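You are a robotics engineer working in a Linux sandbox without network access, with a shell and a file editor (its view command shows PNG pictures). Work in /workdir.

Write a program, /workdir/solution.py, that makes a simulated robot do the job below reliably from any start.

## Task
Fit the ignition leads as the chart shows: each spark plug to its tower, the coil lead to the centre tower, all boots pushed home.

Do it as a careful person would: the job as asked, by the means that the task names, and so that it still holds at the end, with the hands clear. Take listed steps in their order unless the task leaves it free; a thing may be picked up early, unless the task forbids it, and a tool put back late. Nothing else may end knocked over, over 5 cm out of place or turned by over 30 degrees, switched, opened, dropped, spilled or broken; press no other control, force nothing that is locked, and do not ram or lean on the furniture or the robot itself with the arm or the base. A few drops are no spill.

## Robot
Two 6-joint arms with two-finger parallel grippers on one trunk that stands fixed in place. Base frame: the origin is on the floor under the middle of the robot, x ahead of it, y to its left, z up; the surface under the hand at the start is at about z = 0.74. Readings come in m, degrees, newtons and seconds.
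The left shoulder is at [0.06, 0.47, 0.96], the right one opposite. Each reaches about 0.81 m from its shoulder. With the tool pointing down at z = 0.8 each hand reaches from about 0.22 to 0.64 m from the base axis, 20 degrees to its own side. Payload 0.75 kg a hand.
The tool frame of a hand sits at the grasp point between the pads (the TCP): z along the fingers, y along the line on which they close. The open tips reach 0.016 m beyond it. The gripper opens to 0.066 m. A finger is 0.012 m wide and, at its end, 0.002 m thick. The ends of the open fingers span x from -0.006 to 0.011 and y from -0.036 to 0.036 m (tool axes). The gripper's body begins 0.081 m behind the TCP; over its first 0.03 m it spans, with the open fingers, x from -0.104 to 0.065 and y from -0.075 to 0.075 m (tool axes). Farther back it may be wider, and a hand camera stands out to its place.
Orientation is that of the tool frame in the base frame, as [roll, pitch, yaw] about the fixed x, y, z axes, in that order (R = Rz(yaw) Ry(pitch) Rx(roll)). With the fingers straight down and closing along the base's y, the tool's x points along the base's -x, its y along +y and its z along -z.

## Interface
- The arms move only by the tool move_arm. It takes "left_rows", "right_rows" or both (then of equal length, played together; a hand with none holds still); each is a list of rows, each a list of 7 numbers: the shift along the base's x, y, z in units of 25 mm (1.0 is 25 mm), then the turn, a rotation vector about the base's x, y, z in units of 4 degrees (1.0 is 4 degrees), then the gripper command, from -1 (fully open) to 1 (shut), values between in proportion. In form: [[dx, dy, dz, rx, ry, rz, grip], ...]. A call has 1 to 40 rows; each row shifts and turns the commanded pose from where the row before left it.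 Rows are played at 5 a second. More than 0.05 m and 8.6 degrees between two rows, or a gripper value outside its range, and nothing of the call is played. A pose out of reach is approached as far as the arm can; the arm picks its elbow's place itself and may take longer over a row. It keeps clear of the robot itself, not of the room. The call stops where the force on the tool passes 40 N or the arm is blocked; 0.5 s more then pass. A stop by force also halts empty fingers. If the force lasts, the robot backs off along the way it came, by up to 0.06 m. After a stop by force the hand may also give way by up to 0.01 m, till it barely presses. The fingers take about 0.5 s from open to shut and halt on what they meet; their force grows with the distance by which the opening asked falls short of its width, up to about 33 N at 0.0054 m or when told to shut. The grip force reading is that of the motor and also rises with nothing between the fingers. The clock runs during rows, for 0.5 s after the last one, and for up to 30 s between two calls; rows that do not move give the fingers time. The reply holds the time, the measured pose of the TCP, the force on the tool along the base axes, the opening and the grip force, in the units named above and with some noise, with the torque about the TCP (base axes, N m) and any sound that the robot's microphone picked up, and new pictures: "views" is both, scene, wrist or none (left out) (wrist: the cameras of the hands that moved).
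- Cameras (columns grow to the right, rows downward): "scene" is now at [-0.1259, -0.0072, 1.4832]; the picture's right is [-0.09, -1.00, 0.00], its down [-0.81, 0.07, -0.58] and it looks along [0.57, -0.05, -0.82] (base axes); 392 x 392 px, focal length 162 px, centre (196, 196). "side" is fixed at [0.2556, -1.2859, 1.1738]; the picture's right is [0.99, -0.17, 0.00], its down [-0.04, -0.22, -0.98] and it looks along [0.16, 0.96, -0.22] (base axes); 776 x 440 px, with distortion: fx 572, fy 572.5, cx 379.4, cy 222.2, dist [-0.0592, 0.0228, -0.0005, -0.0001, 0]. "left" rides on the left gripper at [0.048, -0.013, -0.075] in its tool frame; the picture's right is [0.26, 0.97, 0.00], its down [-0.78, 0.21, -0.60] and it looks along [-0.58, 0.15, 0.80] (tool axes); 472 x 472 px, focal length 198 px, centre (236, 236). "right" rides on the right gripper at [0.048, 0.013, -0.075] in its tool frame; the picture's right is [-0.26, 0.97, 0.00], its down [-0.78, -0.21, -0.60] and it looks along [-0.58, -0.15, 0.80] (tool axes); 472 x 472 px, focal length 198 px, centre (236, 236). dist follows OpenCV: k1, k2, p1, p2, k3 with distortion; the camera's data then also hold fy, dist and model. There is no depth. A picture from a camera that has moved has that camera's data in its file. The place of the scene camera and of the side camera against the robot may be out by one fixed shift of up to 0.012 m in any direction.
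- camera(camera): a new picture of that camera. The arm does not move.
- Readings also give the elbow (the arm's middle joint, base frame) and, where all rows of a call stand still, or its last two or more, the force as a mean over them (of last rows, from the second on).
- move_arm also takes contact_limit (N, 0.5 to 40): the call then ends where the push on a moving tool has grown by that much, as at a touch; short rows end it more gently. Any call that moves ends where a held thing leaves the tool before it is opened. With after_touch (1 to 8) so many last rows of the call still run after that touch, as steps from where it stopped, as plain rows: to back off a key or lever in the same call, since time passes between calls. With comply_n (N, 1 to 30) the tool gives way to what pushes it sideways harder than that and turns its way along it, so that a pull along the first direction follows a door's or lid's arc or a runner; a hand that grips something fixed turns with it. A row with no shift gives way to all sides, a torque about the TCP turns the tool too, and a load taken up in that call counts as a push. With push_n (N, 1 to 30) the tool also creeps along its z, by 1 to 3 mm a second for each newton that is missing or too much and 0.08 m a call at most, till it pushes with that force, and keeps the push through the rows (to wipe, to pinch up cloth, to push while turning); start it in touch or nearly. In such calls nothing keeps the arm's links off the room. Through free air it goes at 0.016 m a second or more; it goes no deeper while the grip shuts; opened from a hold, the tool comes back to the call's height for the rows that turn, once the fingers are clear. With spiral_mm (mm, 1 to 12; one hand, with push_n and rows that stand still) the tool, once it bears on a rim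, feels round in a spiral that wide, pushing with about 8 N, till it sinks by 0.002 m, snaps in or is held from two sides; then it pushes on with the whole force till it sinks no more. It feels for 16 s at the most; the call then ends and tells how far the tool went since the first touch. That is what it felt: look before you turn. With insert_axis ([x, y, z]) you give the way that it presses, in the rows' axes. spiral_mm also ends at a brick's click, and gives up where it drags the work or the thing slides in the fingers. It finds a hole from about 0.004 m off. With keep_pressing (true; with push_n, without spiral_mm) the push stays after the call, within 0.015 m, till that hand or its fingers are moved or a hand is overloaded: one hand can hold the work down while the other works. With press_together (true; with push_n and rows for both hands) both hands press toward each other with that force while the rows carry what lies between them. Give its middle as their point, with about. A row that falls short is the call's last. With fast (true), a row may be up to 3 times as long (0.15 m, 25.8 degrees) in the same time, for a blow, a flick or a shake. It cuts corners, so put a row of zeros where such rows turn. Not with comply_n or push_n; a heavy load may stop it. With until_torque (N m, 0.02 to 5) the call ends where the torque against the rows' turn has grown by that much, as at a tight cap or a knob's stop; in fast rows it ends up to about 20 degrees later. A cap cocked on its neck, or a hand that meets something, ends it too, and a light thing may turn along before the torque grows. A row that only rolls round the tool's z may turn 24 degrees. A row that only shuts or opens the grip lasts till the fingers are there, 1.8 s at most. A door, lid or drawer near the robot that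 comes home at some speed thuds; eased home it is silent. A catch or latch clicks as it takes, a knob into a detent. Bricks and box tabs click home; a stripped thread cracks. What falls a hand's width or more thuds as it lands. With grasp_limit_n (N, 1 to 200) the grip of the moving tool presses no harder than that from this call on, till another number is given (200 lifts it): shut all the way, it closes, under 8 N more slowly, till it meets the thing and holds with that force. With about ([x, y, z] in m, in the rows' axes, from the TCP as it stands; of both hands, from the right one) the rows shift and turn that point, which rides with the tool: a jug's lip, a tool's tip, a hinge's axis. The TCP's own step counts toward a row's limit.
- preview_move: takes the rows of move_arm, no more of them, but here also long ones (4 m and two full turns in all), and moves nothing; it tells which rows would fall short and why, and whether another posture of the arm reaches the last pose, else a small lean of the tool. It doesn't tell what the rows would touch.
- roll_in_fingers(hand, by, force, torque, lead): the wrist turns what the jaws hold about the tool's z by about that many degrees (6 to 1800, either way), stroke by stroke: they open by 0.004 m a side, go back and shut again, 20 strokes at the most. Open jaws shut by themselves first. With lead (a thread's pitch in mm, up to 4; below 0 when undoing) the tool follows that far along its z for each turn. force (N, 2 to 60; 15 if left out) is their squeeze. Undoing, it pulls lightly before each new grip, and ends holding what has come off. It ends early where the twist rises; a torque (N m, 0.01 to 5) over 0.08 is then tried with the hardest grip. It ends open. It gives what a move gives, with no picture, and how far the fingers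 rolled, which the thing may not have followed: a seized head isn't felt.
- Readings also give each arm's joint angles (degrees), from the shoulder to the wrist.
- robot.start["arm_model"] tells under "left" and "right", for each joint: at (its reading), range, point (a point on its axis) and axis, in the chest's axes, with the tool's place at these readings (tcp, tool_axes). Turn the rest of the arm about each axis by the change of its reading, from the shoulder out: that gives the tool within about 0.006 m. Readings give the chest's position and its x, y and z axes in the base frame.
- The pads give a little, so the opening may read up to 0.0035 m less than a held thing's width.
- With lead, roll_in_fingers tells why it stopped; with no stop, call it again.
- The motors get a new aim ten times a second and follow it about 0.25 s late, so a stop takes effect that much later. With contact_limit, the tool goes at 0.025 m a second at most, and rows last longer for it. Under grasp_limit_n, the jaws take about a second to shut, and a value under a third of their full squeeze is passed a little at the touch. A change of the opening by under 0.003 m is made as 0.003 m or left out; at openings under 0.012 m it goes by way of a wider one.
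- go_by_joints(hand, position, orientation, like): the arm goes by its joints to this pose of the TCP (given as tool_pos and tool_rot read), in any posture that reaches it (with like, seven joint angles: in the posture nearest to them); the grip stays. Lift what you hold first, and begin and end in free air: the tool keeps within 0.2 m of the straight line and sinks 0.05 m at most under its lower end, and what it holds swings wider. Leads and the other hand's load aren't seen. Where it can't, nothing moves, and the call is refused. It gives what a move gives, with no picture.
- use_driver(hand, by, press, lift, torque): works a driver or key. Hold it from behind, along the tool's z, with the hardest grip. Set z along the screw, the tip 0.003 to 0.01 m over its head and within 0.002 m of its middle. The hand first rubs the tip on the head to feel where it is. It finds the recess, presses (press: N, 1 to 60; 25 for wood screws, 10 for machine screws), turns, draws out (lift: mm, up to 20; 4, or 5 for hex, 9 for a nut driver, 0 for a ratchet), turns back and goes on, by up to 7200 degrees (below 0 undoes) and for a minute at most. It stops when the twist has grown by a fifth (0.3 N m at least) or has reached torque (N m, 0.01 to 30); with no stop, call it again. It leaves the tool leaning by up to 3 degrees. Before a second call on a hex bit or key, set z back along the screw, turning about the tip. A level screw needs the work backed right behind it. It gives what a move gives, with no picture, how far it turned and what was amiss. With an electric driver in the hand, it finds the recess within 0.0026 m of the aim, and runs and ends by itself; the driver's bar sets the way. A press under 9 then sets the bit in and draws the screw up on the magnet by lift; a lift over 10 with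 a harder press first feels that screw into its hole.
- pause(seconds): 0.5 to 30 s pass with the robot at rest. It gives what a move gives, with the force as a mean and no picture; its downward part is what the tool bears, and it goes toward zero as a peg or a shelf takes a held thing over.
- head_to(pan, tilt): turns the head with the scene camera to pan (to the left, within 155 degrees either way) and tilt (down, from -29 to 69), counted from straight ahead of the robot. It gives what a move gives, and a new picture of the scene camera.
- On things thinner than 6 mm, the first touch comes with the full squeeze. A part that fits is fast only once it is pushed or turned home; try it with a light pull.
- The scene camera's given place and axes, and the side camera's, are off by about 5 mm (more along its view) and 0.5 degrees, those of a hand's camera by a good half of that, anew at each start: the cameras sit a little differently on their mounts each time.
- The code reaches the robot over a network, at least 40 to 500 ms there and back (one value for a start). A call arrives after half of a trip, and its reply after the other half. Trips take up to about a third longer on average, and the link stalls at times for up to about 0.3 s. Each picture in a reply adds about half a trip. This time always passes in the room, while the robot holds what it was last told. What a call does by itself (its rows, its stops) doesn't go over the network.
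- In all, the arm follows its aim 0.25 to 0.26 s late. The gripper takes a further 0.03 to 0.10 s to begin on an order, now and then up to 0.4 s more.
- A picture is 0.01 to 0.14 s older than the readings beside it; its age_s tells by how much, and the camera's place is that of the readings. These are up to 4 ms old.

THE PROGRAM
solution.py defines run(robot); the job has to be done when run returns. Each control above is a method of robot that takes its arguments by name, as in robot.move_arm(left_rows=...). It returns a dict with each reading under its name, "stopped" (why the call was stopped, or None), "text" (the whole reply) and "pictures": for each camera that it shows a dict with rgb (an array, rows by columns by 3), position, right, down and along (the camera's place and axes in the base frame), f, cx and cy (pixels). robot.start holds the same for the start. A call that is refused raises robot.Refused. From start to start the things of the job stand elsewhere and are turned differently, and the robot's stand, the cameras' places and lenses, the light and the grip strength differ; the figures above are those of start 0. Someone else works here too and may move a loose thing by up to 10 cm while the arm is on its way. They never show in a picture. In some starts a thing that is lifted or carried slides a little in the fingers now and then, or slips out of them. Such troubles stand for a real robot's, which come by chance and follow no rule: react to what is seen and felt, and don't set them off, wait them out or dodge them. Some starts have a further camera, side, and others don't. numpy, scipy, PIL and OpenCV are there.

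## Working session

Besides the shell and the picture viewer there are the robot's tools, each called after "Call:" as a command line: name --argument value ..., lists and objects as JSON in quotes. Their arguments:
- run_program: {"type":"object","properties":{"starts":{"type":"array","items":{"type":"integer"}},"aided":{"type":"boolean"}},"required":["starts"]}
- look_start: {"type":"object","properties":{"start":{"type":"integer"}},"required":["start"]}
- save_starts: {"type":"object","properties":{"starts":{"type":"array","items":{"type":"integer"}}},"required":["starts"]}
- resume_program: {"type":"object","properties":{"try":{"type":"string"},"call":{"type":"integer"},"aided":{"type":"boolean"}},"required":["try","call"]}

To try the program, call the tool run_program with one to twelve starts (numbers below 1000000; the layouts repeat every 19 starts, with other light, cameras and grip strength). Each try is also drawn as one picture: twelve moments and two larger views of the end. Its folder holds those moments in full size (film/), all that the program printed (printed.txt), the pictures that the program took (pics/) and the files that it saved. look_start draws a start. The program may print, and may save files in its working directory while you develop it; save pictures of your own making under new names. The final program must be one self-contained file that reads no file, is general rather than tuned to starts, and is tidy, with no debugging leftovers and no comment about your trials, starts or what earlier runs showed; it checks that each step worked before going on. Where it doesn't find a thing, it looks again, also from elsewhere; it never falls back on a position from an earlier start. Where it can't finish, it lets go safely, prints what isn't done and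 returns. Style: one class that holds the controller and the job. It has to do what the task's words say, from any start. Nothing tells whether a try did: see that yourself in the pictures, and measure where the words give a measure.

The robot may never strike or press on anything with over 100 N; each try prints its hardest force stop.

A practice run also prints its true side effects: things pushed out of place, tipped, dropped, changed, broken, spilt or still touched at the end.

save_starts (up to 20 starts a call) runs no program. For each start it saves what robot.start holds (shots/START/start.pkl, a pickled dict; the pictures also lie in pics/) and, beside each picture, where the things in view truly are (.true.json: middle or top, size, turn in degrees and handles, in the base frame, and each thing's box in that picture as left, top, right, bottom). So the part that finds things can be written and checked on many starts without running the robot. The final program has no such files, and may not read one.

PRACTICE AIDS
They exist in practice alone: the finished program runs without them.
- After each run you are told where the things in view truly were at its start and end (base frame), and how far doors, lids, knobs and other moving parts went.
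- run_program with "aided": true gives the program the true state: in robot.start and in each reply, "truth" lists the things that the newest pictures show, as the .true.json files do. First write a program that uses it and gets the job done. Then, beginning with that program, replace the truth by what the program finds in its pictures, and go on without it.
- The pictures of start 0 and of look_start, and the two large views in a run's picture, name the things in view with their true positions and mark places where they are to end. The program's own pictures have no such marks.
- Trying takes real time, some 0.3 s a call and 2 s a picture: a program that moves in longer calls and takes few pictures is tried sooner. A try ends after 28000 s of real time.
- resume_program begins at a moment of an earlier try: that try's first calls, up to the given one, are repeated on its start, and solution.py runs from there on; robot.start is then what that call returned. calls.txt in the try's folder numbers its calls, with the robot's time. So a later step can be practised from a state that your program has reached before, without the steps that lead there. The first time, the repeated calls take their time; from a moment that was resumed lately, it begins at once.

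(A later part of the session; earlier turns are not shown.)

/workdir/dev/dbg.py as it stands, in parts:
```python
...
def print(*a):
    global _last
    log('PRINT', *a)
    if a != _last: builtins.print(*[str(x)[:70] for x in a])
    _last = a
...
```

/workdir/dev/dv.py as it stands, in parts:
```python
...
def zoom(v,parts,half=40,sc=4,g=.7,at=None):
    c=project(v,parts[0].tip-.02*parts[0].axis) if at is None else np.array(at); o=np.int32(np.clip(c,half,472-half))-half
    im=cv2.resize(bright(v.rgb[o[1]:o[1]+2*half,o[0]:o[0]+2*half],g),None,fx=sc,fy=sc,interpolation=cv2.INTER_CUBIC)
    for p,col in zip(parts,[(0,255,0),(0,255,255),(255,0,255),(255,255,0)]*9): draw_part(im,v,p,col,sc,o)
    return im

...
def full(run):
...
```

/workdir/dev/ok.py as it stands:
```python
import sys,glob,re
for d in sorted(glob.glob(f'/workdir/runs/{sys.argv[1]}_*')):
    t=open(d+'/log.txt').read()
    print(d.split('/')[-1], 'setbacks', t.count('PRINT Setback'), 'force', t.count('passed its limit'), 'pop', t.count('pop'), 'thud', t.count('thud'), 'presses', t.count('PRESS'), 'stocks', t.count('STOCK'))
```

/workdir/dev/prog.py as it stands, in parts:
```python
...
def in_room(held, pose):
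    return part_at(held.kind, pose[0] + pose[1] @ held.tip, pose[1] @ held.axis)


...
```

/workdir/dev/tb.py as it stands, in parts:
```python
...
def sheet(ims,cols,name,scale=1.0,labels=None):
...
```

Call:
run_program --starts '[113,115,116,117,118,119,120,122,123,126]'

```text
start 113: the program ran to its end; ended at 1175 s after 733 calls; force stops 0; side effects: none; picture: runs/033_start113/film.png
truly, at the start (base frame, m): plug lead middle [0.322, 0.052, 0.745]; plug boot middle [0.322, 0.322, 0.749], turned 0.0 degrees; tower boot middle [0.322, -0.21, 0.75], turned 180.0 degrees; plug lead middle [0.36, -0.034, 0.745]; plug boot middle [0.358, 0.236, 0.749], turned 0.0 degrees; tower boot middle [0.362, -0.296, 0.75], turned -180.0 degrees; plug lead middle [0.425, 0.099, 0.745]; plug boot middle [0.403, 0.369, 0.749], turned 5.0 degrees; tower boot middle [0.446, -0.162, 0.75], turned -175.0 degrees; plug lead middle [0.469, -0.018, 0.745]; plug boot middle [0.442, 0.251, 0.749], turned 6.0 degrees; tower boot middle [0.495, -0.279, 0.75], turned -174.0 degrees; coil lead middle [0.429, -0.41, 0.753]; tower boot middle [0.322, -0.384, 0.75], turned 94.0 degrees
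truly, at the end (base frame, m): plug lead middle [0.37, -0.158, 0.91]; plug boot middle [0.457, -0.06, 0.817], turned -108.0 degrees; tower boot middle [0.518, -0.243, 0.883], turned -150.0 degrees; plug lead middle [0.37, -0.097, 0.893]; plug boot middle [0.457, 0.03, 0.817], turned -118.0 degrees; tower boot middle [0.517, -0.197, 0.883], turned 175.0 degrees; plug lead middle [0.408, 0.002, 0.843]; plug boot middle [0.457, 0.21, 0.817], turned -137.0 degrees; tower boot middle [0.484, -0.196, 0.849], turned -150.0 degrees; plug lead middle [0.374, -0.064, 0.865]; plug boot middle [0.457, 0.12, 0.817], turned -79.0 degrees; tower boot middle [0.484, -0.243, 0.849], turned 108.0 degrees; coil lead middle [0.448, -0.296, 0.837]; tower boot middle [0.501, -0.22, 0.866], turned 156.0 degrees
All leads are fitted and home.

start 115: the program ran to its end; ended at 1673 s after 891 calls; force stops 1, the hardest at 40 N; side effects: none; picture: runs/033_start115/film.png
truly, at the start (base frame, m): plug lead middle [0.321, 0.064, 0.745]; plug boot middle [0.333, 0.334, 0.749], turned -3.0 degrees; tower boot middle [0.308, -0.197, 0.75], turned 177.0 degrees; plug lead middle [0.339, -0.025, 0.745]; plug boot middle [0.357, 0.245, 0.749], turned -4.0 degrees; tower boot middle [0.321, -0.286, 0.75], turned 176.0 degrees; plug lead middle [0.388, 0.075, 0.745]; plug boot middle [0.397, 0.345, 0.749], turned -2.0 degrees; tower boot middle [0.378, -0.187, 0.75], turned 178.0 degrees; plug lead middle [0.468, -0.026, 0.745]; plug boot middle [0.457, 0.244, 0.749], turned 2.0 degrees; tower boot middle [0.479, -0.288, 0.75], turned -178.0 degrees; coil lead middle [0.417, -0.394, 0.753]; tower boot middle [0.314, -0.348, 0.75], turned 88.0 degrees
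truly, at the end (base frame, m): plug lead middle [0.367, -0.157, 0.906]; plug boot middle [0.457, -0.06, 0.817], turned -108.0 degrees; tower boot middle [0.517, -0.243, 0.882], turned -175.0 degrees; plug lead middle [0.369, -0.097, 0.892]; plug boot middle [0.457, 0.03, 0.817], turned -118.0 degrees; tower boot middle [0.517, -0.197, 0.882], turned -177.0 degrees; plug lead middle [0.375, -0.068, 0.862]; plug boot middle [0.457, 0.12, 0.817], turned -136.0 degrees; tower boot middle [0.484, -0.243, 0.849], turned -146.0 degrees; plug lead middle [0.396, 0.003, 0.848]; plug boot middle [0.457, 0.21, 0.817], turned 137.0 degrees; tower boot middle [0.484, -0.196, 0.849], turned -116.0 degrees; coil lead middle [0.424, -0.331, 0.83]; tower boot middle [0.426, -0.234, 0.896], turned -177.0 degrees
Setback: a boot has come off
Setback: the right hand has no good hold
Setback: nothing that is seen can be taken for the coil lead
Not fitted: the coil lead.

start 116: the program ran to its end; ended at 929 s after 667 calls; force stops 0; side effects: none; picture: runs/033_start116/film.png
truly, at the start (base frame, m): plug lead middle [0.311, 0.043, 0.745]; plug boot middle [0.305, 0.313, 0.749], turned 1.0 degrees; tower boot middle [0.317, -0.219, 0.75], turned -179.0 degrees; plug lead middle [0.354, -0.013, 0.745]; plug boot middle [0.354, 0.257, 0.749], turned 0.0 degrees; tower boot middle [0.354, -0.275, 0.75], turned -180.0 degrees; plug lead middle [0.357, 0.133, 0.746]; plug boot middle [0.364, 0.391, 0.749], turned 14.0 degrees; tower boot middle [0.244, -0.091, 0.732], turned 102.0 degrees; plug lead middle [0.46, -0.037, 0.745]; plug boot middle [0.416, 0.229, 0.749], turned 11.0 degrees; tower boot middle [0.505, -0.295, 0.75], turned -167.0 degrees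; coil lead middle [0.45, -0.416, 0.754]; tower boot middle [0.359, -0.385, 0.75], turned 88.0 degrees
truly, at the end (base frame, m): plug lead middle [0.372, -0.158, 0.913]; plug boot middle [0.457, -0.06, 0.817], turned -109.0 degrees; tower boot middle [0.518, -0.243, 0.883], turned -153.0 degrees; plug lead middle [0.371, -0.096, 0.895]; plug boot middle [0.457, 0.03, 0.817], turned -119.0 degrees; tower boot middle [0.517, -0.196, 0.883], turned -152.0 degrees; plug lead middle [0.374, -0.063, 0.865]; plug boot middle [0.457, 0.12, 0.817], turned -136.0 degrees; tower boot middle [0.484, -0.243, 0.849], turned -171.0 degrees; plug lead middle [0.395, 0.005, 0.847]; plug boot middle [0.457, 0.21, 0.817], turned -136.0 degrees; tower boot middle [0.484, -0.196, 0.849], turned -151.0 degrees; coil lead middle [0.447, -0.296, 0.837]; tower boot middle [0.501, -0.22, 0.866], turned 155.0 degrees
All leads are fitted and home.

start 117: the program ran to its end; ended at 1297 s after 742 calls; force stops 0; side effects: none; picture: runs/033_start117/film.png
truly, at the start (base frame, m): plug lead middle [0.311, 0.06, 0.745]; plug boot middle [0.308, 0.33, 0.749], turned 0.0 degrees; tower boot middle [0.313, -0.202, 0.75], turned -180.0 degrees; plug lead middle [0.345, -0.019, 0.745]; plug boot middle [0.357, 0.251, 0.749], turned -3.0 degrees; tower boot middle [0.333, -0.281, 0.75], turned 177.0 degrees; plug lead middle [0.442, 0.073, 0.749]; plug boot middle [0.445, 0.343, 0.749], turned -180.0 degrees; tower boot middle [0.439, -0.188, 0.751], turned 18.0 degrees; plug lead middle [0.486, -0.047, 0.75]; plug boot middle [0.432, 0.218, 0.75], turned -162.0 degrees; tower boot middle [0.537, -0.304, 0.75], turned -172.0 degrees; coil lead middle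 [0.424, -0.39, 0.753]; tower boot middle [0.333, -0.341, 0.75], turned 94.0 degrees
truly, at the end (base frame, m): plug lead middle [0.37, -0.159, 0.91]; plug boot middle [0.457, -0.06, 0.817], turned -111.0 degrees; tower boot middle [0.518, -0.243, 0.883], turned -155.0 degrees; plug lead middle [0.371, -0.098, 0.893]; plug boot middle [0.457, 0.03, 0.817], turned -112.0 degrees; tower boot middle [0.518, -0.197, 0.883], turned 179.0 degrees; plug lead middle [0.429, 0.003, 0.834]; plug boot middle [0.457, 0.21, 0.817], turned 44.0 degrees; tower boot middle [0.484, -0.196, 0.849], turned 32.0 degrees; plug lead middle [0.377, -0.063, 0.866]; plug boot middle [0.457, 0.12, 0.817], turned 84.0 degrees; tower boot middle [0.484, -0.243, 0.849], turned -31.0 degrees; coil lead middle [0.447, -0.294, 0.834]; tower boot middle [0.501, -0.221, 0.866], turned 159.0 degrees
All leads are fitted and home.

start 118: the program ran to its end; ended at 844 s after 605 calls; force stops 0; side effects: none; picture: runs/033_start118/film.png
truly, at the start (base frame, m): plug lead middle [0.408, 0.13, 0.747]; plug boot middle [0.357, 0.395, 0.749], turned 9.0 degrees; tower boot middle [0.456, -0.127, 0.751], turned -178.0 degrees; plug lead middle [0.354, -0.013, 0.745]; plug boot middle [0.354, 0.257, 0.749], turned 0.0 degrees; tower boot middle [0.354, -0.275, 0.75], turned -180.0 degrees; plug lead middle [0.399, 0.095, 0.75]; plug boot middle [0.435, 0.362, 0.749], turned 172.0 degrees; tower boot middle [0.39, -0.167, 0.75], turned 180.0 degrees; plug lead middle [0.428, 0.005, 0.745]; plug boot middle [0.449, 0.273, 0.749], turned -3.0 degrees; tower boot middle [0.4, -0.255, 0.75], turned 178.0 degrees; coil lead middle [0.44, -0.405, 0.753]; tower boot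 middle [0.355, -0.363, 0.75], turned 89.0 degrees
truly, at the end (base frame, m): plug lead middle [0.375, -0.065, 0.863]; plug boot middle [0.457, 0.12, 0.817], turned -136.0 degrees; tower boot middle [0.484, -0.243, 0.849], turned -146.0 degrees; plug lead middle [0.37, -0.157, 0.91]; plug boot middle [0.456, -0.059, 0.818], turned -108.0 degrees; tower boot middle [0.517, -0.243, 0.882], turned -149.0 degrees; plug lead middle [0.4, 0.006, 0.847]; plug boot middle [0.457, 0.21, 0.817], turned 100.0 degrees; tower boot middle [0.484, -0.195, 0.85], turned -69.0 degrees; plug lead middle [0.373, -0.1, 0.894]; plug boot middle [0.457, 0.03, 0.817], turned -120.0 degrees; tower boot middle [0.517, -0.197, 0.882], turned -165.0 degrees; coil lead middle [0.447, -0.295, 0.835]; tower boot middle [0.501, -0.221, 0.866], turned 159.0 degrees
All leads are fitted and home.

start 119: the program ran to its end; ended at 1202 s after 705 calls; force stops 0; side effects: none; picture: runs/033_start119/film.png
truly, at the start (base frame, m): plug lead middle [0.318, 0.085, 0.745]; plug boot middle [0.326, 0.355, 0.749], turned -2.0 degrees; tower boot middle [0.31, -0.177, 0.75], turned 178.0 degrees; plug lead middle [0.355, -0.017, 0.745]; plug boot middle [0.358, 0.253, 0.749], turned -1.0 degrees; tower boot middle [0.351, -0.279, 0.75], turned 179.0 degrees; plug lead middle [0.434, 0.059, 0.747]; plug boot middle [0.448, 0.322, 0.749], turned 7.0 degrees; tower boot middle [0.339, -0.179, 0.751], turned 153.0 degrees; plug lead middle [0.456, -0.034, 0.745]; plug boot middle [0.42, 0.234, 0.75], turned -162.0 degrees; tower boot middle [0.473, -0.295, 0.751], turned 17.0 degrees; coil lead middle [0.423, -0.4, 0.753]; tower boot middle [0.32, -0.364, 0.75],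 turned 96.0 degrees; firing order chart middle [0.786, -0.283, 0.873], turned -105.0 degrees
truly, at the end (base frame, m): plug lead middle [0.372, -0.16, 0.913]; plug boot middle [0.457, -0.06, 0.817], turned -106.0 degrees; tower boot middle [0.518, -0.243, 0.883], turned -150.0 degrees; plug lead middle [0.369, -0.097, 0.895]; plug boot middle [0.457, 0.03, 0.817], turned -112.0 degrees; tower boot middle [0.517, -0.197, 0.883], turned 169.0 degrees; plug lead middle [0.395, 0.003, 0.849]; plug boot middle [0.457, 0.21, 0.817], turned -136.0 degrees; tower boot middle [0.484, -0.196, 0.849], turned -149.0 degrees; plug lead middle [0.377, -0.063, 0.869]; plug boot middle [0.457, 0.12, 0.817], turned 44.0 degrees; tower boot middle [0.484, -0.243, 0.849], turned 31.0 degrees; coil lead middle [0.446, -0.296, 0.835]; tower boot middle [0.5, -0.221, 0.867], turned 152.0 degrees
Setback: the two boots are not of one lead
All leads are fitted and home.

start 120: the program ran to its end; ended at 1149 s after 756 calls; force stops 1, the hardest at 40 N; side effects: none; picture: runs/033_start120/film.png
truly, at the start (base frame, m): plug lead middle [0.311, 0.089, 0.745]; plug boot middle [0.304, 0.359, 0.749], turned 1.0 degrees; tower boot middle [0.317, -0.173, 0.75], turned -179.0 degrees; plug lead middle [0.362, -0.03, 0.745]; plug boot middle [0.36, 0.24, 0.749], turned 0.0 degrees; tower boot middle [0.364, -0.292, 0.75], turned -180.0 degrees; plug lead middle [0.462, -0.049, 0.745]; plug boot middle [0.457, 0.221, 0.749], turned 1.0 degrees; tower boot middle [0.466, -0.311, 0.75], turned -179.0 degrees; plug lead middle [0.399, 0.11, 0.745]; plug boot middle [0.374, 0.379, 0.749], turned 5.0 degrees; tower boot middle [0.424, -0.151, 0.75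], turned -175.0 degrees; coil lead middle [0.427, -0.407, 0.753]; tower boot middle [0.322, -0.379, 0.75], turned 96.0 degrees
truly, at the end (base frame, m): plug lead middle [0.37, -0.161, 0.91]; plug boot middle [0.457, -0.06, 0.817], turned -105.0 degrees; tower boot middle [0.518, -0.243, 0.883], turned -151.0 degrees; plug lead middle [0.369, -0.097, 0.891]; plug boot middle [0.457, 0.03, 0.817], turned -119.0 degrees; tower boot middle [0.517, -0.197, 0.882], turned -157.0 degrees; plug lead middle [0.396, 0.003, 0.847]; plug boot middle [0.457, 0.21, 0.817], turned -136.0 degrees; tower boot middle [0.484, -0.196, 0.849], turned -133.0 degrees; plug lead middle [0.375, -0.065, 0.864]; plug boot middle [0.457, 0.12, 0.817], turned -135.0 degrees; tower boot middle [0.484, -0.243, 0.849], turned -177.0 degrees; coil lead middle [0.447, -0.296, 0.837]; tower boot middle [0.501, -0.22, 0.866], turned 151.0 degrees
All leads are fitted and home.

start 122: the program ran to its end; ended at 1020 s after 664 calls; force stops 0; side effects: none; picture: runs/033_start122/film.png
truly, at the start (base frame, m): plug lead middle [0.316, 0.043, 0.745]; plug boot middle [0.314, 0.313, 0.749], turned 0.0 degrees; tower boot middle [0.317, -0.219, 0.75], turned -180.0 degrees; plug lead middle [0.466, 0.069, 0.745]; plug boot middle [0.485, 0.339, 0.749], turned -4.0 degrees; tower boot middle [0.447, -0.192, 0.75], turned 176.0 degrees; plug lead middle [0.387, 0.069, 0.745]; plug boot middle [0.381, 0.339, 0.749], turned 1.0 degrees; tower boot middle [0.392, -0.193, 0.75], turned -179.0 degrees; plug lead middle [0.424, -0.034, 0.745]; plug boot middle [0.419, 0.236, 0.749], turned 1.0 degrees; tower boot middle [0.429, -0.296, 0.75], turned -179.0 degrees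; coil lead middle [0.431, -0.397, 0.753]; tower boot middle [0.344, -0.349, 0.75], turned 89.0 degrees
truly, at the end (base frame, m): plug lead middle [0.371, -0.159, 0.912]; plug boot middle [0.457, -0.06, 0.817], turned -109.0 degrees; tower boot middle [0.518, -0.243, 0.883], turned -156.0 degrees; plug lead middle [0.395, 0.002, 0.847]; plug boot middle [0.456, 0.209, 0.817], turned -134.0 degrees; tower boot middle [0.484, -0.196, 0.849], turned -150.0 degrees; plug lead middle [0.371, -0.097, 0.894]; plug boot middle [0.457, 0.03, 0.817], turned -129.0 degrees; tower boot middle [0.517, -0.197, 0.883], turned -149.0 degrees; plug lead middle [0.375, -0.066, 0.864]; plug boot middle [0.457, 0.12, 0.817], turned -134.0 degrees; tower boot middle [0.484, -0.243, 0.849], turned -149.0 degrees; coil lead middle [0.447, -0.294, 0.836]; tower boot middle [0.501, -0.221, 0.866], turned 151.0 degrees
All leads are fitted and home.

start 123: the program ran to its end; ended at 849 s after 664 calls; force stops 0; side effects: none; picture: runs/033_start123/film.png
truly, at the start (base frame, m): plug lead middle [0.316, 0.123, 0.745]; plug boot middle [0.308, 0.393, 0.749], turned 1.0 degrees; tower boot middle [0.322, -0.139, 0.75], turned -179.0 degrees; plug lead middle [0.352, -0.01, 0.745]; plug boot middle [0.343, 0.26, 0.749], turned 2.0 degrees; tower boot middle [0.361, -0.272, 0.75], turned -178.0 degrees; plug lead middle [0.364, 0.098, 0.745]; plug boot middle [0.353, 0.368, 0.749], turned 2.0 degrees; tower boot middle [0.374, -0.164, 0.75], turned -178.0 degrees; plug lead middle [0.468, -0.055, 0.745]; plug boot middle [0.458, 0.215, 0.749], turned 2.0 degrees; tower boot middle [0.479, -0.317, 0.75], turned -178.0 degrees; coil lead middle [0.447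, -0.403, 0.753]; tower boot middle [0.375, -0.357, 0.75], turned 90.0 degrees
truly, at the end (base frame, m): plug lead middle [0.371, -0.16, 0.912]; plug boot middle [0.457, -0.06, 0.817], turned -105.0 degrees; tower boot middle [0.518, -0.243, 0.883], turned -151.0 degrees; plug lead middle [0.368, -0.096, 0.891]; plug boot middle [0.457, 0.03, 0.817], turned -119.0 degrees; tower boot middle [0.517, -0.197, 0.882], turned -162.0 degrees; plug lead middle [0.373, -0.062, 0.864]; plug boot middle [0.457, 0.12, 0.817], turned -135.0 degrees; tower boot middle [0.484, -0.243, 0.849], turned 141.0 degrees; plug lead middle [0.392, 0.006, 0.848]; plug boot middle [0.457, 0.21, 0.817], turned -136.0 degrees; tower boot middle [0.484, -0.196, 0.85], turned -162.0 degrees; coil lead middle [0.448, -0.293, 0.834]; tower boot middle [0.501, -0.221, 0.866], turned 152.0 degrees
All leads are fitted and home.

start 126: the program ran to its end; ended at 880 s after 683 calls; force stops 0; side effects: none; picture: runs/033_start126/film.png
truly, at the start (base frame, m): plug lead middle [0.308, 0.056, 0.745]; plug boot middle [0.309, 0.326, 0.749], turned 0.0 degrees; tower boot middle [0.306, -0.206, 0.75], turned 180.0 degrees; plug lead middle [0.332, -0.026, 0.745]; plug boot middle [0.348, 0.243, 0.749], turned -3.0 degrees; tower boot middle [0.316, -0.288, 0.75], turned 177.0 degrees; plug lead middle [0.466, 0.078, 0.745]; plug boot middle [0.492, 0.347, 0.749], turned -7.0 degrees; tower boot middle [0.44, -0.183, 0.75], turned 174.0 degrees; plug lead middle [0.403, 0.035, 0.745]; plug boot middle [0.418, 0.304, 0.749], turned -3.0 degrees; tower boot middle [0.389, -0.227, 0.75], turned 177.0 degrees; coil lead middle [0.42, -0.392, 0.753]; tower boot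 middle [0.32, -0.348, 0.75], turned 95.0 degrees
truly, at the end (base frame, m): plug lead middle [0.366, -0.159, 0.905]; plug boot middle [0.457, -0.06, 0.817], turned -106.0 degrees; tower boot middle [0.516, -0.243, 0.882], turned -176.0 degrees; plug lead middle [0.369, -0.097, 0.891]; plug boot middle [0.457, 0.03, 0.817], turned -115.0 degrees; tower boot middle [0.517, -0.197, 0.882], turned -178.0 degrees; plug lead middle [0.396, 0.003, 0.847]; plug boot middle [0.457, 0.21, 0.817], turned -136.0 degrees; tower boot middle [0.484, -0.196, 0.849], turned -152.0 degrees; plug lead middle [0.374, -0.063, 0.863]; plug boot middle [0.457, 0.12, 0.817], turned -134.0 degrees; tower boot middle [0.484, -0.243, 0.849], turned -172.0 degrees; coil lead middle [0.446, -0.295, 0.834]; tower boot middle [0.501, -0.221, 0.866], turned 165.0 degrees
Setback: stopped in row 4 (left hand): the held thing left the tool; t
All leads are fitted and home.
```

```bash
cd /workdir; python3 dev/ok.py 033; grep -n "FIT\|PRESS\|PRINT\|reply.*\(pop\|stopped\|thud\)" runs/033_start115/log.txt | tr -s ' ' | cut -c1-150 | head -40
```

```text
033_start113 setbacks 0 force 0 pop 0 thud 0 presses 10 stocks 10
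033_start115 setbacks 11 force 2 pop 1 thud 0 presses 11 stocks 19
033_start116 setbacks 0 force 0 pop 0 thud 0 presses 9 stocks 8
033_start117 setbacks 0 force 0 pop 0 thud 0 presses 9 stocks 10
033_start118 setbacks 0 force 0 pop 0 thud 0 presses 9 stocks 7
033_start119 setbacks 1 force 0 pop 0 thud 0 presses 9 stocks 9
033_start120 setbacks 0 force 2 pop 0 thud 0 presses 13 stocks 9
033_start122 setbacks 0 force 0 pop 0 thud 0 presses 9 stocks 8
033_start123 setbacks 0 force 0 pop 0 thud 0 presses 9 stocks 8
033_start126 setbacks 1 force 0 pop 0 thud 0 presses 9 stocks 8
55: 233.3 FIT the lead of plug 1
127: 330.9 PRESS left from -7 to 32.4 on True snapped True 25:6 25:9 26:12 29:15 !
161: 377.3 PRESS right from -6 to 14.4 on True snapped True 12:6 14:9 !
174: 411.4 FIT the lead of plug 2
247: 507.5 PRESS left from -6 to 31.8 on True snapped True 24:6 24:9 25:12 25:15 27:18 !
276: 548.6 PRESS right from -6 to 5.4 on False snapped False 3:6
298: 574.3 PRESS right from -6 to 16.2 on True snapped True 12:6 15:9 !
310: 608.4 FIT the lead of plug 3
378: 699.3 PRESS left from -7 to 30.7 on True snapped True 16:6 24:9 24:12 26:15 29:18 !
417: 751.1 PRESS right from -6 to 15.9 on True snapped True 12:6 13:9 15:12 !
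427: 785.2 FIT the coil lead
459: 857.3 PRESS right from -6 to 22.5 on True snapped False 23:6
484: 889.9 [reply] stopped in row 1 (right hand): the force on the tool passed its limit at 40 N (the readings are from after the stop); the commanded
487: 891.0 PRESS right from 10 to 19.5 on True snapped False 16:6 20:9 21:12 21:15 21:18 20:21 21:24 21:27 20:30
492: 920.9 FIT the coil lead
503: 955.2 [reply] None ['heard: pop']
505:PRINT Setback: a boot has come off
506: 958.7 [reply] stopped in row 4 (right hand): the force on the tool changed by as much as was asked; the commanded pose now lies on the row's line
511: 988.0 FIT the coil lead
522:PRINT Setback: the right hand has no good hold
531:PRINT Setback: nothing that is seen can be taken for the coil lead
538:PRINT Setback: nothing that is seen can be taken for the coil lead
545:PRINT Setback: nothing that is seen can be taken for the coil lead
553:PRINT Setback: nothing that is seen can be taken for the coil lead
560:PRINT Setback: nothing that is seen can be taken for the coil lead
567:PRINT Setback: nothing that is seen can be taken for the coil lead
575:PRINT Setback: nothing that is seen can be taken for the coil lead
582:PRINT Setback: nothing that is seen can be taken for the coil lead
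589:PRINT Setback: nothing that is seen can be taken for the coil lead
600:1434.9 FIT the lead of plug 4
673:1550.7 PRESS left from -5 to 29.4 on True snapped True 16:6 19:9 23:12 25:15 27:18 !
727:1621.4 PRESS right from -6 to 25.8 on True snapped True 13:6 13:9 13:12 14:15 14:18 15:21 15:24 17:27 26:30 !
736:PRINT Not fitted: the coil lead.
```

```bash
cd /workdir; grep -n "passed its limit" -B14 -A6 runs/033_start120/log.txt | tr -s ' ' | cut -c1-130
```

```text
581-1014.7 lean 0N mouth [12.8 1.2 2.0] F [-12. 11. -0.] op 0.0169
582-1015.6 sight l [2.0 8.2] slant 66 moved [-0.0 0.2] f0.71 
583-1016.7 lean 3N mouth [15.6 0.8 2.2] F [-13. 10. -1.] op 0.0169
584-1017.6 lean 3N mouth [19.2 1.1 1.9] F [-14. 13. -2.] op 0.0169
585-1018.5 lean 3N mouth [20.4 0.6 2.1] F [-19. 17. -1.] op 0.0169
586-1019.5 sight l [2.1 8.0] slant 65 moved [-0.2 -0.1] f0.70 
587-1020.5 lean 6N mouth [20.5 0.6 2.1] F [-16. 10. 2.] op 0.0169
588-1021.5 sight l [2.2 7.8] slant 65 moved [-0.2 -0.1] f0.72 
589-1022.6 lean 9N mouth [21.4 0.5 1.7] F [-23. 14. -1.] op 0.0169
590-1023.5 sight l [2.1 7.6] slant 66 moved [-0.0 -0.4] f0.68 
591-1024.6 lean 12N mouth [21.9 0.5 2.0] F [-31. 20. 1.] op 0.0169
592-1025.5 sight l [2.1 7.2] slant 66 moved [-0.1 -0.4] f0.75 
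593-1026.5 lean 15N mouth [22.4 0.6 2.4] F [-31. 17. 1.] op 0.0169
594-1027.4 sight l [2.2 7.3] slant 66 moved [-0.1 0.1] f0.72 
595:1028.8 [reply] stopped in row 1 (left hand): the force on the tool passed its limit at 40 N (the readings are from after the s
596-1028.8 lean 18N mouth [22.9 0.9 2.4] F [-7. 7. 3.] op 0.0169
597-1029.7 lean 0N mouth [22.8 0.9 2.4] F [-4. 5. 1.] op 0.0169
598-1029.7 PRESS left from -6 to 22.8 on True snapped False 20:6 21:9 22:12 22:15 23:18
599-1032.7 push_home l at [429 -52 840] err [1.9 0.5 -5.2] [0.2 0.4 0.2] F [ 8. -8. -3.] op 0.023
600-1033.7 push_home l at [429 -52 842] err [-1.5 0.5 -2.0] [ 0.2 0. -0.2] F [-2. 1. -3.] op 0.023
601-1034.6 push_home l at [434 -52 847] err [-0.2 0.3 4.6] [-0.1 -0.4 0. ] F [-6. 7. 1.] op 0.023
```

```bash
cd /workdir; sed -n '427,429p;440,531p' runs/033_start115/log.txt | tr -s ' ' | cut -c1-125
```

```text
 785.2 FIT the coil lead
 785.2 PICK right r[309 -346 748]h178e0s0.97 cost 0.7 slant 50 head 178 roll 0 front 0.352
 811.0 pick r at [348 -347 786] err [-2.0 0.1 -1.0] [ 0.1 0.5 -0. ] F [ 5. 2. -3.] op 0.0337
 835.7 PUSH red
 837.3 SIGHT r [-3.1 13.3] slant 47 moved [8.6 1.4] f0.69 
 839.6 push_home r at [466 -220 912] err [-0.3 1.8 6.4] [ 0.8 -0.4 0.2] F [ 0. -2. 2.] op 0.0126
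 840.8 push_home r at [471 -222 900] err [-0.1 0.0 -0.0] [0.3 0. 0.1] F [-4. -2. -1.] op 0.0126
 841.9 push_home r at [476 -222 896] err [-0.3 0.3 -0.1] [ 0.1 0. -0.1] F [-4. -3. -0.] op 0.0153
 842.9 push_home r at [479 -222 892] err [-0.8 -0.4 -0.2] [-0. 0. -0.1] F [-4. -2. -0.] op 0.0187
 844.0 lean 0N mouth [-2.9 0.0 0.2] F [-4. -3. -3.] op 0.0187
 845.0 lean 0N mouth [0.5 0.3 1.0] F [-3. -4. -4.] op 0.0187
 846.1 lean 0N mouth [4.0 0.6 0.3] F [-4. -3. -4.] op 0.0187
 847.1 lean 0N mouth [7.2 0.1 0.6] F [-4. -3. -4.] op 0.0187
 848.2 lean 0N mouth [10.3 0.1 0.1] F [-9. -8. -7.] op 0.0187
 849.2 lean 0N mouth [13.5 -0.1 -0.3] F [-10. -6. -6.] op 0.0187
 850.3 lean 0N mouth [15.7 0.1 -0.0] F [-12. -7. -8.] op 0.0187
 851.3 lean 0N mouth [16.6 -0.1 -0.2] F [-15. -9. -7.] op 0.0187
 852.4 sight r [-5.2 15.1] slant 47 moved [2.8 0.0] f0.54 
 853.8 lean 3N mouth [20.0 -0.2 -0.3] F [-17. -8. -5.] op 0.0187
 854.9 sight r [-5.6 15.4] slant 47 moved [0.4 0.0] f0.55 
 856.2 lean 6N mouth [22.6 -0.2 -0.2] F [-17. -8. -3.] op 0.0187
 857.3 lean 0N mouth [22.5 -0.4 -0.2] F [ 3. -1. -7.] op 0.0187
 857.3 PRESS right from -6 to 22.5 on True snapped False 23:6
 860.2 push_home r at [484 -222 890] err [2.6 0.9 -2.9] [-0.4 0.3 -0.3] F [11. 2. -4.] op 0.0258
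 861.2 push_home r at [484 -222 890] err [-0.6 0.5 0.4] [-0.2 -0.1 0.1] F [ 8. 2. -3.] op 0.0258
 862.3 push_home r at [486 -221 890] err [-1.3 1.3 3.4] [ 0.2 -0.3 0.3] F [-6. -2. 0.] op 0.0258
 863.7 [reply] None ['heard: snap']
 864.8 lean 0N mouth [10.2 1.1 1.4] F [-13. -5. -4.] op 0.0099
 865.8 sight r [-8.5 22.7] slant 42 moved [1.5 3.3] f0.38 
 867.2 lean 3N mouth [12.3 3.4 -1.6] F [-23. -11. 1.] op 0.0095
 868.2 sight r [-11.2 25.7] slant 43 moved [4.0 -0.2] f0.39 
 869.6 lean 6N mouth [16.3 3.5 -1.3] F [-24. -8. 1.] op 0.0095
 870.9 sight r [-14.0 27.9] slant 45 moved [3.5 -1.6] f0.60 
 872.3 lean 9N mouth [19.8 2.8 -1.0] F [-23. -6. -5.] op 0.0095
 873.3 sight r [-14.9 28.1] slant 48 moved [0.8 -1.7] f0.66 
 874.8 lean 12N mouth [20.6 2.7 -1.4] F [-25. -5. -5.] op 0.0095
 875.8 sight r [-15.2 27.7] slant 50 moved [-0.1 -1.3] f0.57 
 877.2 lean 15N mouth [20.6 2.8 -1.2] F [-26. -5. -4.] op 0.0095
 878.2 sight r [-15.0 27.6] slant 51 moved [-0.2 -0.4] f0.46 
 879.6 lean 18N mouth [20.5 2.6 -1.3] F [-30. -6. -5.] op 0.0095
 880.7 sight r [-14.9 26.9] slant 53 moved [-0.5 -1.2] f0.47 
 882.1 lean 21N mouth [20.4 2.1 -1.8] F [-34. -7. -5.] op 0.0095
 883.1 sight r [-15.8 26.3] slant 55 moved [0.3 -2.2] f0.50 
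 884.7 lean 24N mouth [20.8 1.4 -1.6] F [-35. -5. -5.] op 0.0095
 885.8 sight r [-16.1 25.1] slant 58 moved [-0.5 -2.6] f0.48 
 887.2 lean 27N mouth [20.6 1.2 -1.7] F [-37. -4. -5.] op 0.0095
 888.2 sight r [-16.4 24.2] slant 61 moved [-0.3 -1.8] f0.54 
 889.9 [reply] stopped in row 1 (right hand): the force on the tool passed its limit at 40 N (the readings are from after the
 889.9 lean 30N mouth [19.6 0.8 -1.8] F [-7. -3. 3.] op 0.0099
 891.0 lean 0N mouth [19.5 0.8 -1.7] F [-4. -2. 3.] op 0.0099
 891.0 PRESS right from 10 to 19.5 on True snapped False 16:6 20:9 21:12 21:15 21:18 20:21 21:24 21:27 20:30
 893.9 release r at [495 -248 918] err [0.4 0.9 -4.7] [-0.3 -0.1 -0.5] F [ 0. -0. -4.] op 0.0258
 920.9 STOCK 6 cpu 9s views 199 - 210
 1 b[328 340 746]h84e0s0.94 r[308 -202 748]h-92e1s0.95
 920.9 plan r[504 -217 860]h-0e-45F 3.9
 920.9 FIT the coil lead
 920.9 PICK right r[504 -217 860]h-0e-45F cost 3.9 slant 50 head -35 roll 30 front 0.495
 940.7 pick r at [498 -243 906] err [1.9 0.8 0.3] [-0. -0.2 -0.1] F [ 1. 0. -2.] op 0.0279
 941.8 pick r at [494 -241 902] err [-2.8 -2.1 2.6] [ 0.1 0.1 -0.1] F [1. 1. 3.] op 0.0279
 943.2 pick r at [498 -234 892] err [0.9 1.1 -0.9] [0.2 0.2 0.1] F [-4. -2. 1.] op 0.0279
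 944.7 pick r at [497 -234 890] err [-0.0 0.9 -2.3] [-0.1 -0. -0.2] F [ 7. 2. -2.] op 0.0279
 945.9 pick r at [497 -235 893] err [-0.1 0.3 -0.1] [-0.2 -0.1 -0.2] F [-1. 0. -3.] op 0.0279
 947.8 pick r at [499 -230 887] err [1.0 -0.8 2.6] [ 0.1 -0.4 0.1] F [-4. -2. 1.] op 0.0279
 949.1 pick r at [498 -225 877] err [-0.4 0.4 -0.4] [0.1 0.2 0. ] F [-4. -2. 1.] op 0.0279
 950.2 pick r at [498 -224 873] err [-0.3 -0.6 -1.2] [0.1 0.3 0.1] F [-4. -2. 1.] op 0.0279
 951.7 held right [3.3 0.0 7.7] slant 50 0.0197
 955.2 [reply] None ['heard: pop']
 955.2 picked r at [473 -223 898] err [1.0 -0.3 -2.1] [-0.6 -0. 0.1] F [ 6. 1. -3.] op 0.0197
PRINT Setback: a boot has come off
 958.7 [reply] stopped in row 4 (right hand): the force on the tool changed by as much as was asked; the commanded pose now l
 961.8 release r at [470 -244 908] err [0.3 0.6 -4.3] [-0.3 -0. 0.2] F [ 7. 2. -2.] op 0.0258
 988.0 STOCK 7 cpu 12s views 213 - 224
 1 b[328 341 745]h84e-1s0.93 r[308 -202 748]h-93e1s0.93
 988.0 plan r[504 -217 860]h-0e-45F 5.8
 988.0 FIT the coil lead
 988.0 PICK right r[504 -217 860]h-0e-45F cost 5.8 slant 50 head -35 roll 30 front 0.495
1010.1 pick r at [494 -244 901] err [-1.7 0.1 -4.7] [-0.4 0.7 -0.1] F [ 4. 1. -3.] op 0.0279
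1011.2 pick r at [498 -239 904] err [1.6 0.2 4.5] [ 0. -0.8 -0.1] F [-5. -2. -0.] op 0.0279
1012.5 pick r at [498 -234 894] err [1.4 0.5 1.2] [ 0.1 -0.3 -0.2] F [-4. -1. 0.] op 0.0279
1013.8 pick r at [495 -234 891] err [-2.0 0.9 -1.3] [0.1 0.3 0.3] F [0. 1. 2.] op 0.0279
1015.8 pick r at [497 -235 893] err [0.1 0.2 -0.1] [-0.1 0.1 0. ] F [ 1. 0. -3.] op 0.0279
1017.8 pick r at [500 -230 889] err [2.8 0.0 4.5] [ 0.6 -0.9 -0.3] F [1. 0. 2.] op 0.0279
1019.1 pick r at [497 -226 874] err [-1.7 -1.3 -3.1] [-0.3 0.3 0.3] F [-4. -2. 2.] op 0.0279
1020.2 pick r at [498 -223 873] err [-0.2 -0.0 -1.5] [-0.2 0.6 -0.1] F [-6. -2. 1.] op 0.0279
1021.9 held right [3.7 0.0 7.5] slant 50 0.0
PRINT Setback: the right hand has no good hold
1026.0 release r at [496 -246 908] err [-0.2 0.3 -2.9] [-0.1 0.2 0.1] F [ 5. 1. -1.] op 0.0258
1054.8 STOCK 8 cpu 15s views 227 - 238
 1 b[328 340 746]h85e-0s0.93 r[308 -203 748]h-93e2s0.93
 40 c[533 -362 777]h1e-0F r[458 -263 936]h22e32GUESS
 40 b[466 193 783]h-23e-45GUESS r[427 -223 889]h-90e10s0.73
1054.8 plan r[458 -263 936]h22e32GUESS None
1054.8 spot [387 -363 747] 0.6+1.7 5s
1054.8 DRAG? None 0s
PRINT Setback: nothing that is seen can be taken for the coil lead
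```

```bash
cd /workdir; cat > dev/t.py <<'E'
from dv import *
s,V=full('033_start115')
idx=[i for i in range(len(V)) if 820<V[i].t<893]
for i in idx: print(i,V[i].hand,V[i].t,V[i].tag)
so=s.jobs[3].sockets['red']; ims=[]
R=[i for i in idx if V[i].hand=='right']
for a,b in list(zip(R,R[1:]+R[-1:]))[:5]:
    v=V[a]; H=v.held; N=V[b].held
    if H is None: continue
    P=[in_room(H,v.tool)]+([in_room(N,v.tool)] if N else [])
    im=zoom(v,P,half=100,sc=2,g=.7); cv2.putText(im,f'{v.t} {v.tag}',(5,20),0,.6,(255,255,0),2); ims.append(im)
    for w in [V[i] for i in idx if V[i].hand=='left' and V[i].t==v.t]:
        ims.append(zoom(w,P,half=50,sc=4,g=.7))
sheet(ims[:8],4,'a')
E
cd dev; python3 t.py | head -8
```

```text
172 left 837.3 sightW
173 right 837.3 sightW
174 left 852.4 sight
175 right 852.4 sight
176 left 854.9 sight
177 right 854.9 sight
178 left 865.8 sight
179 right 865.8 sight
```

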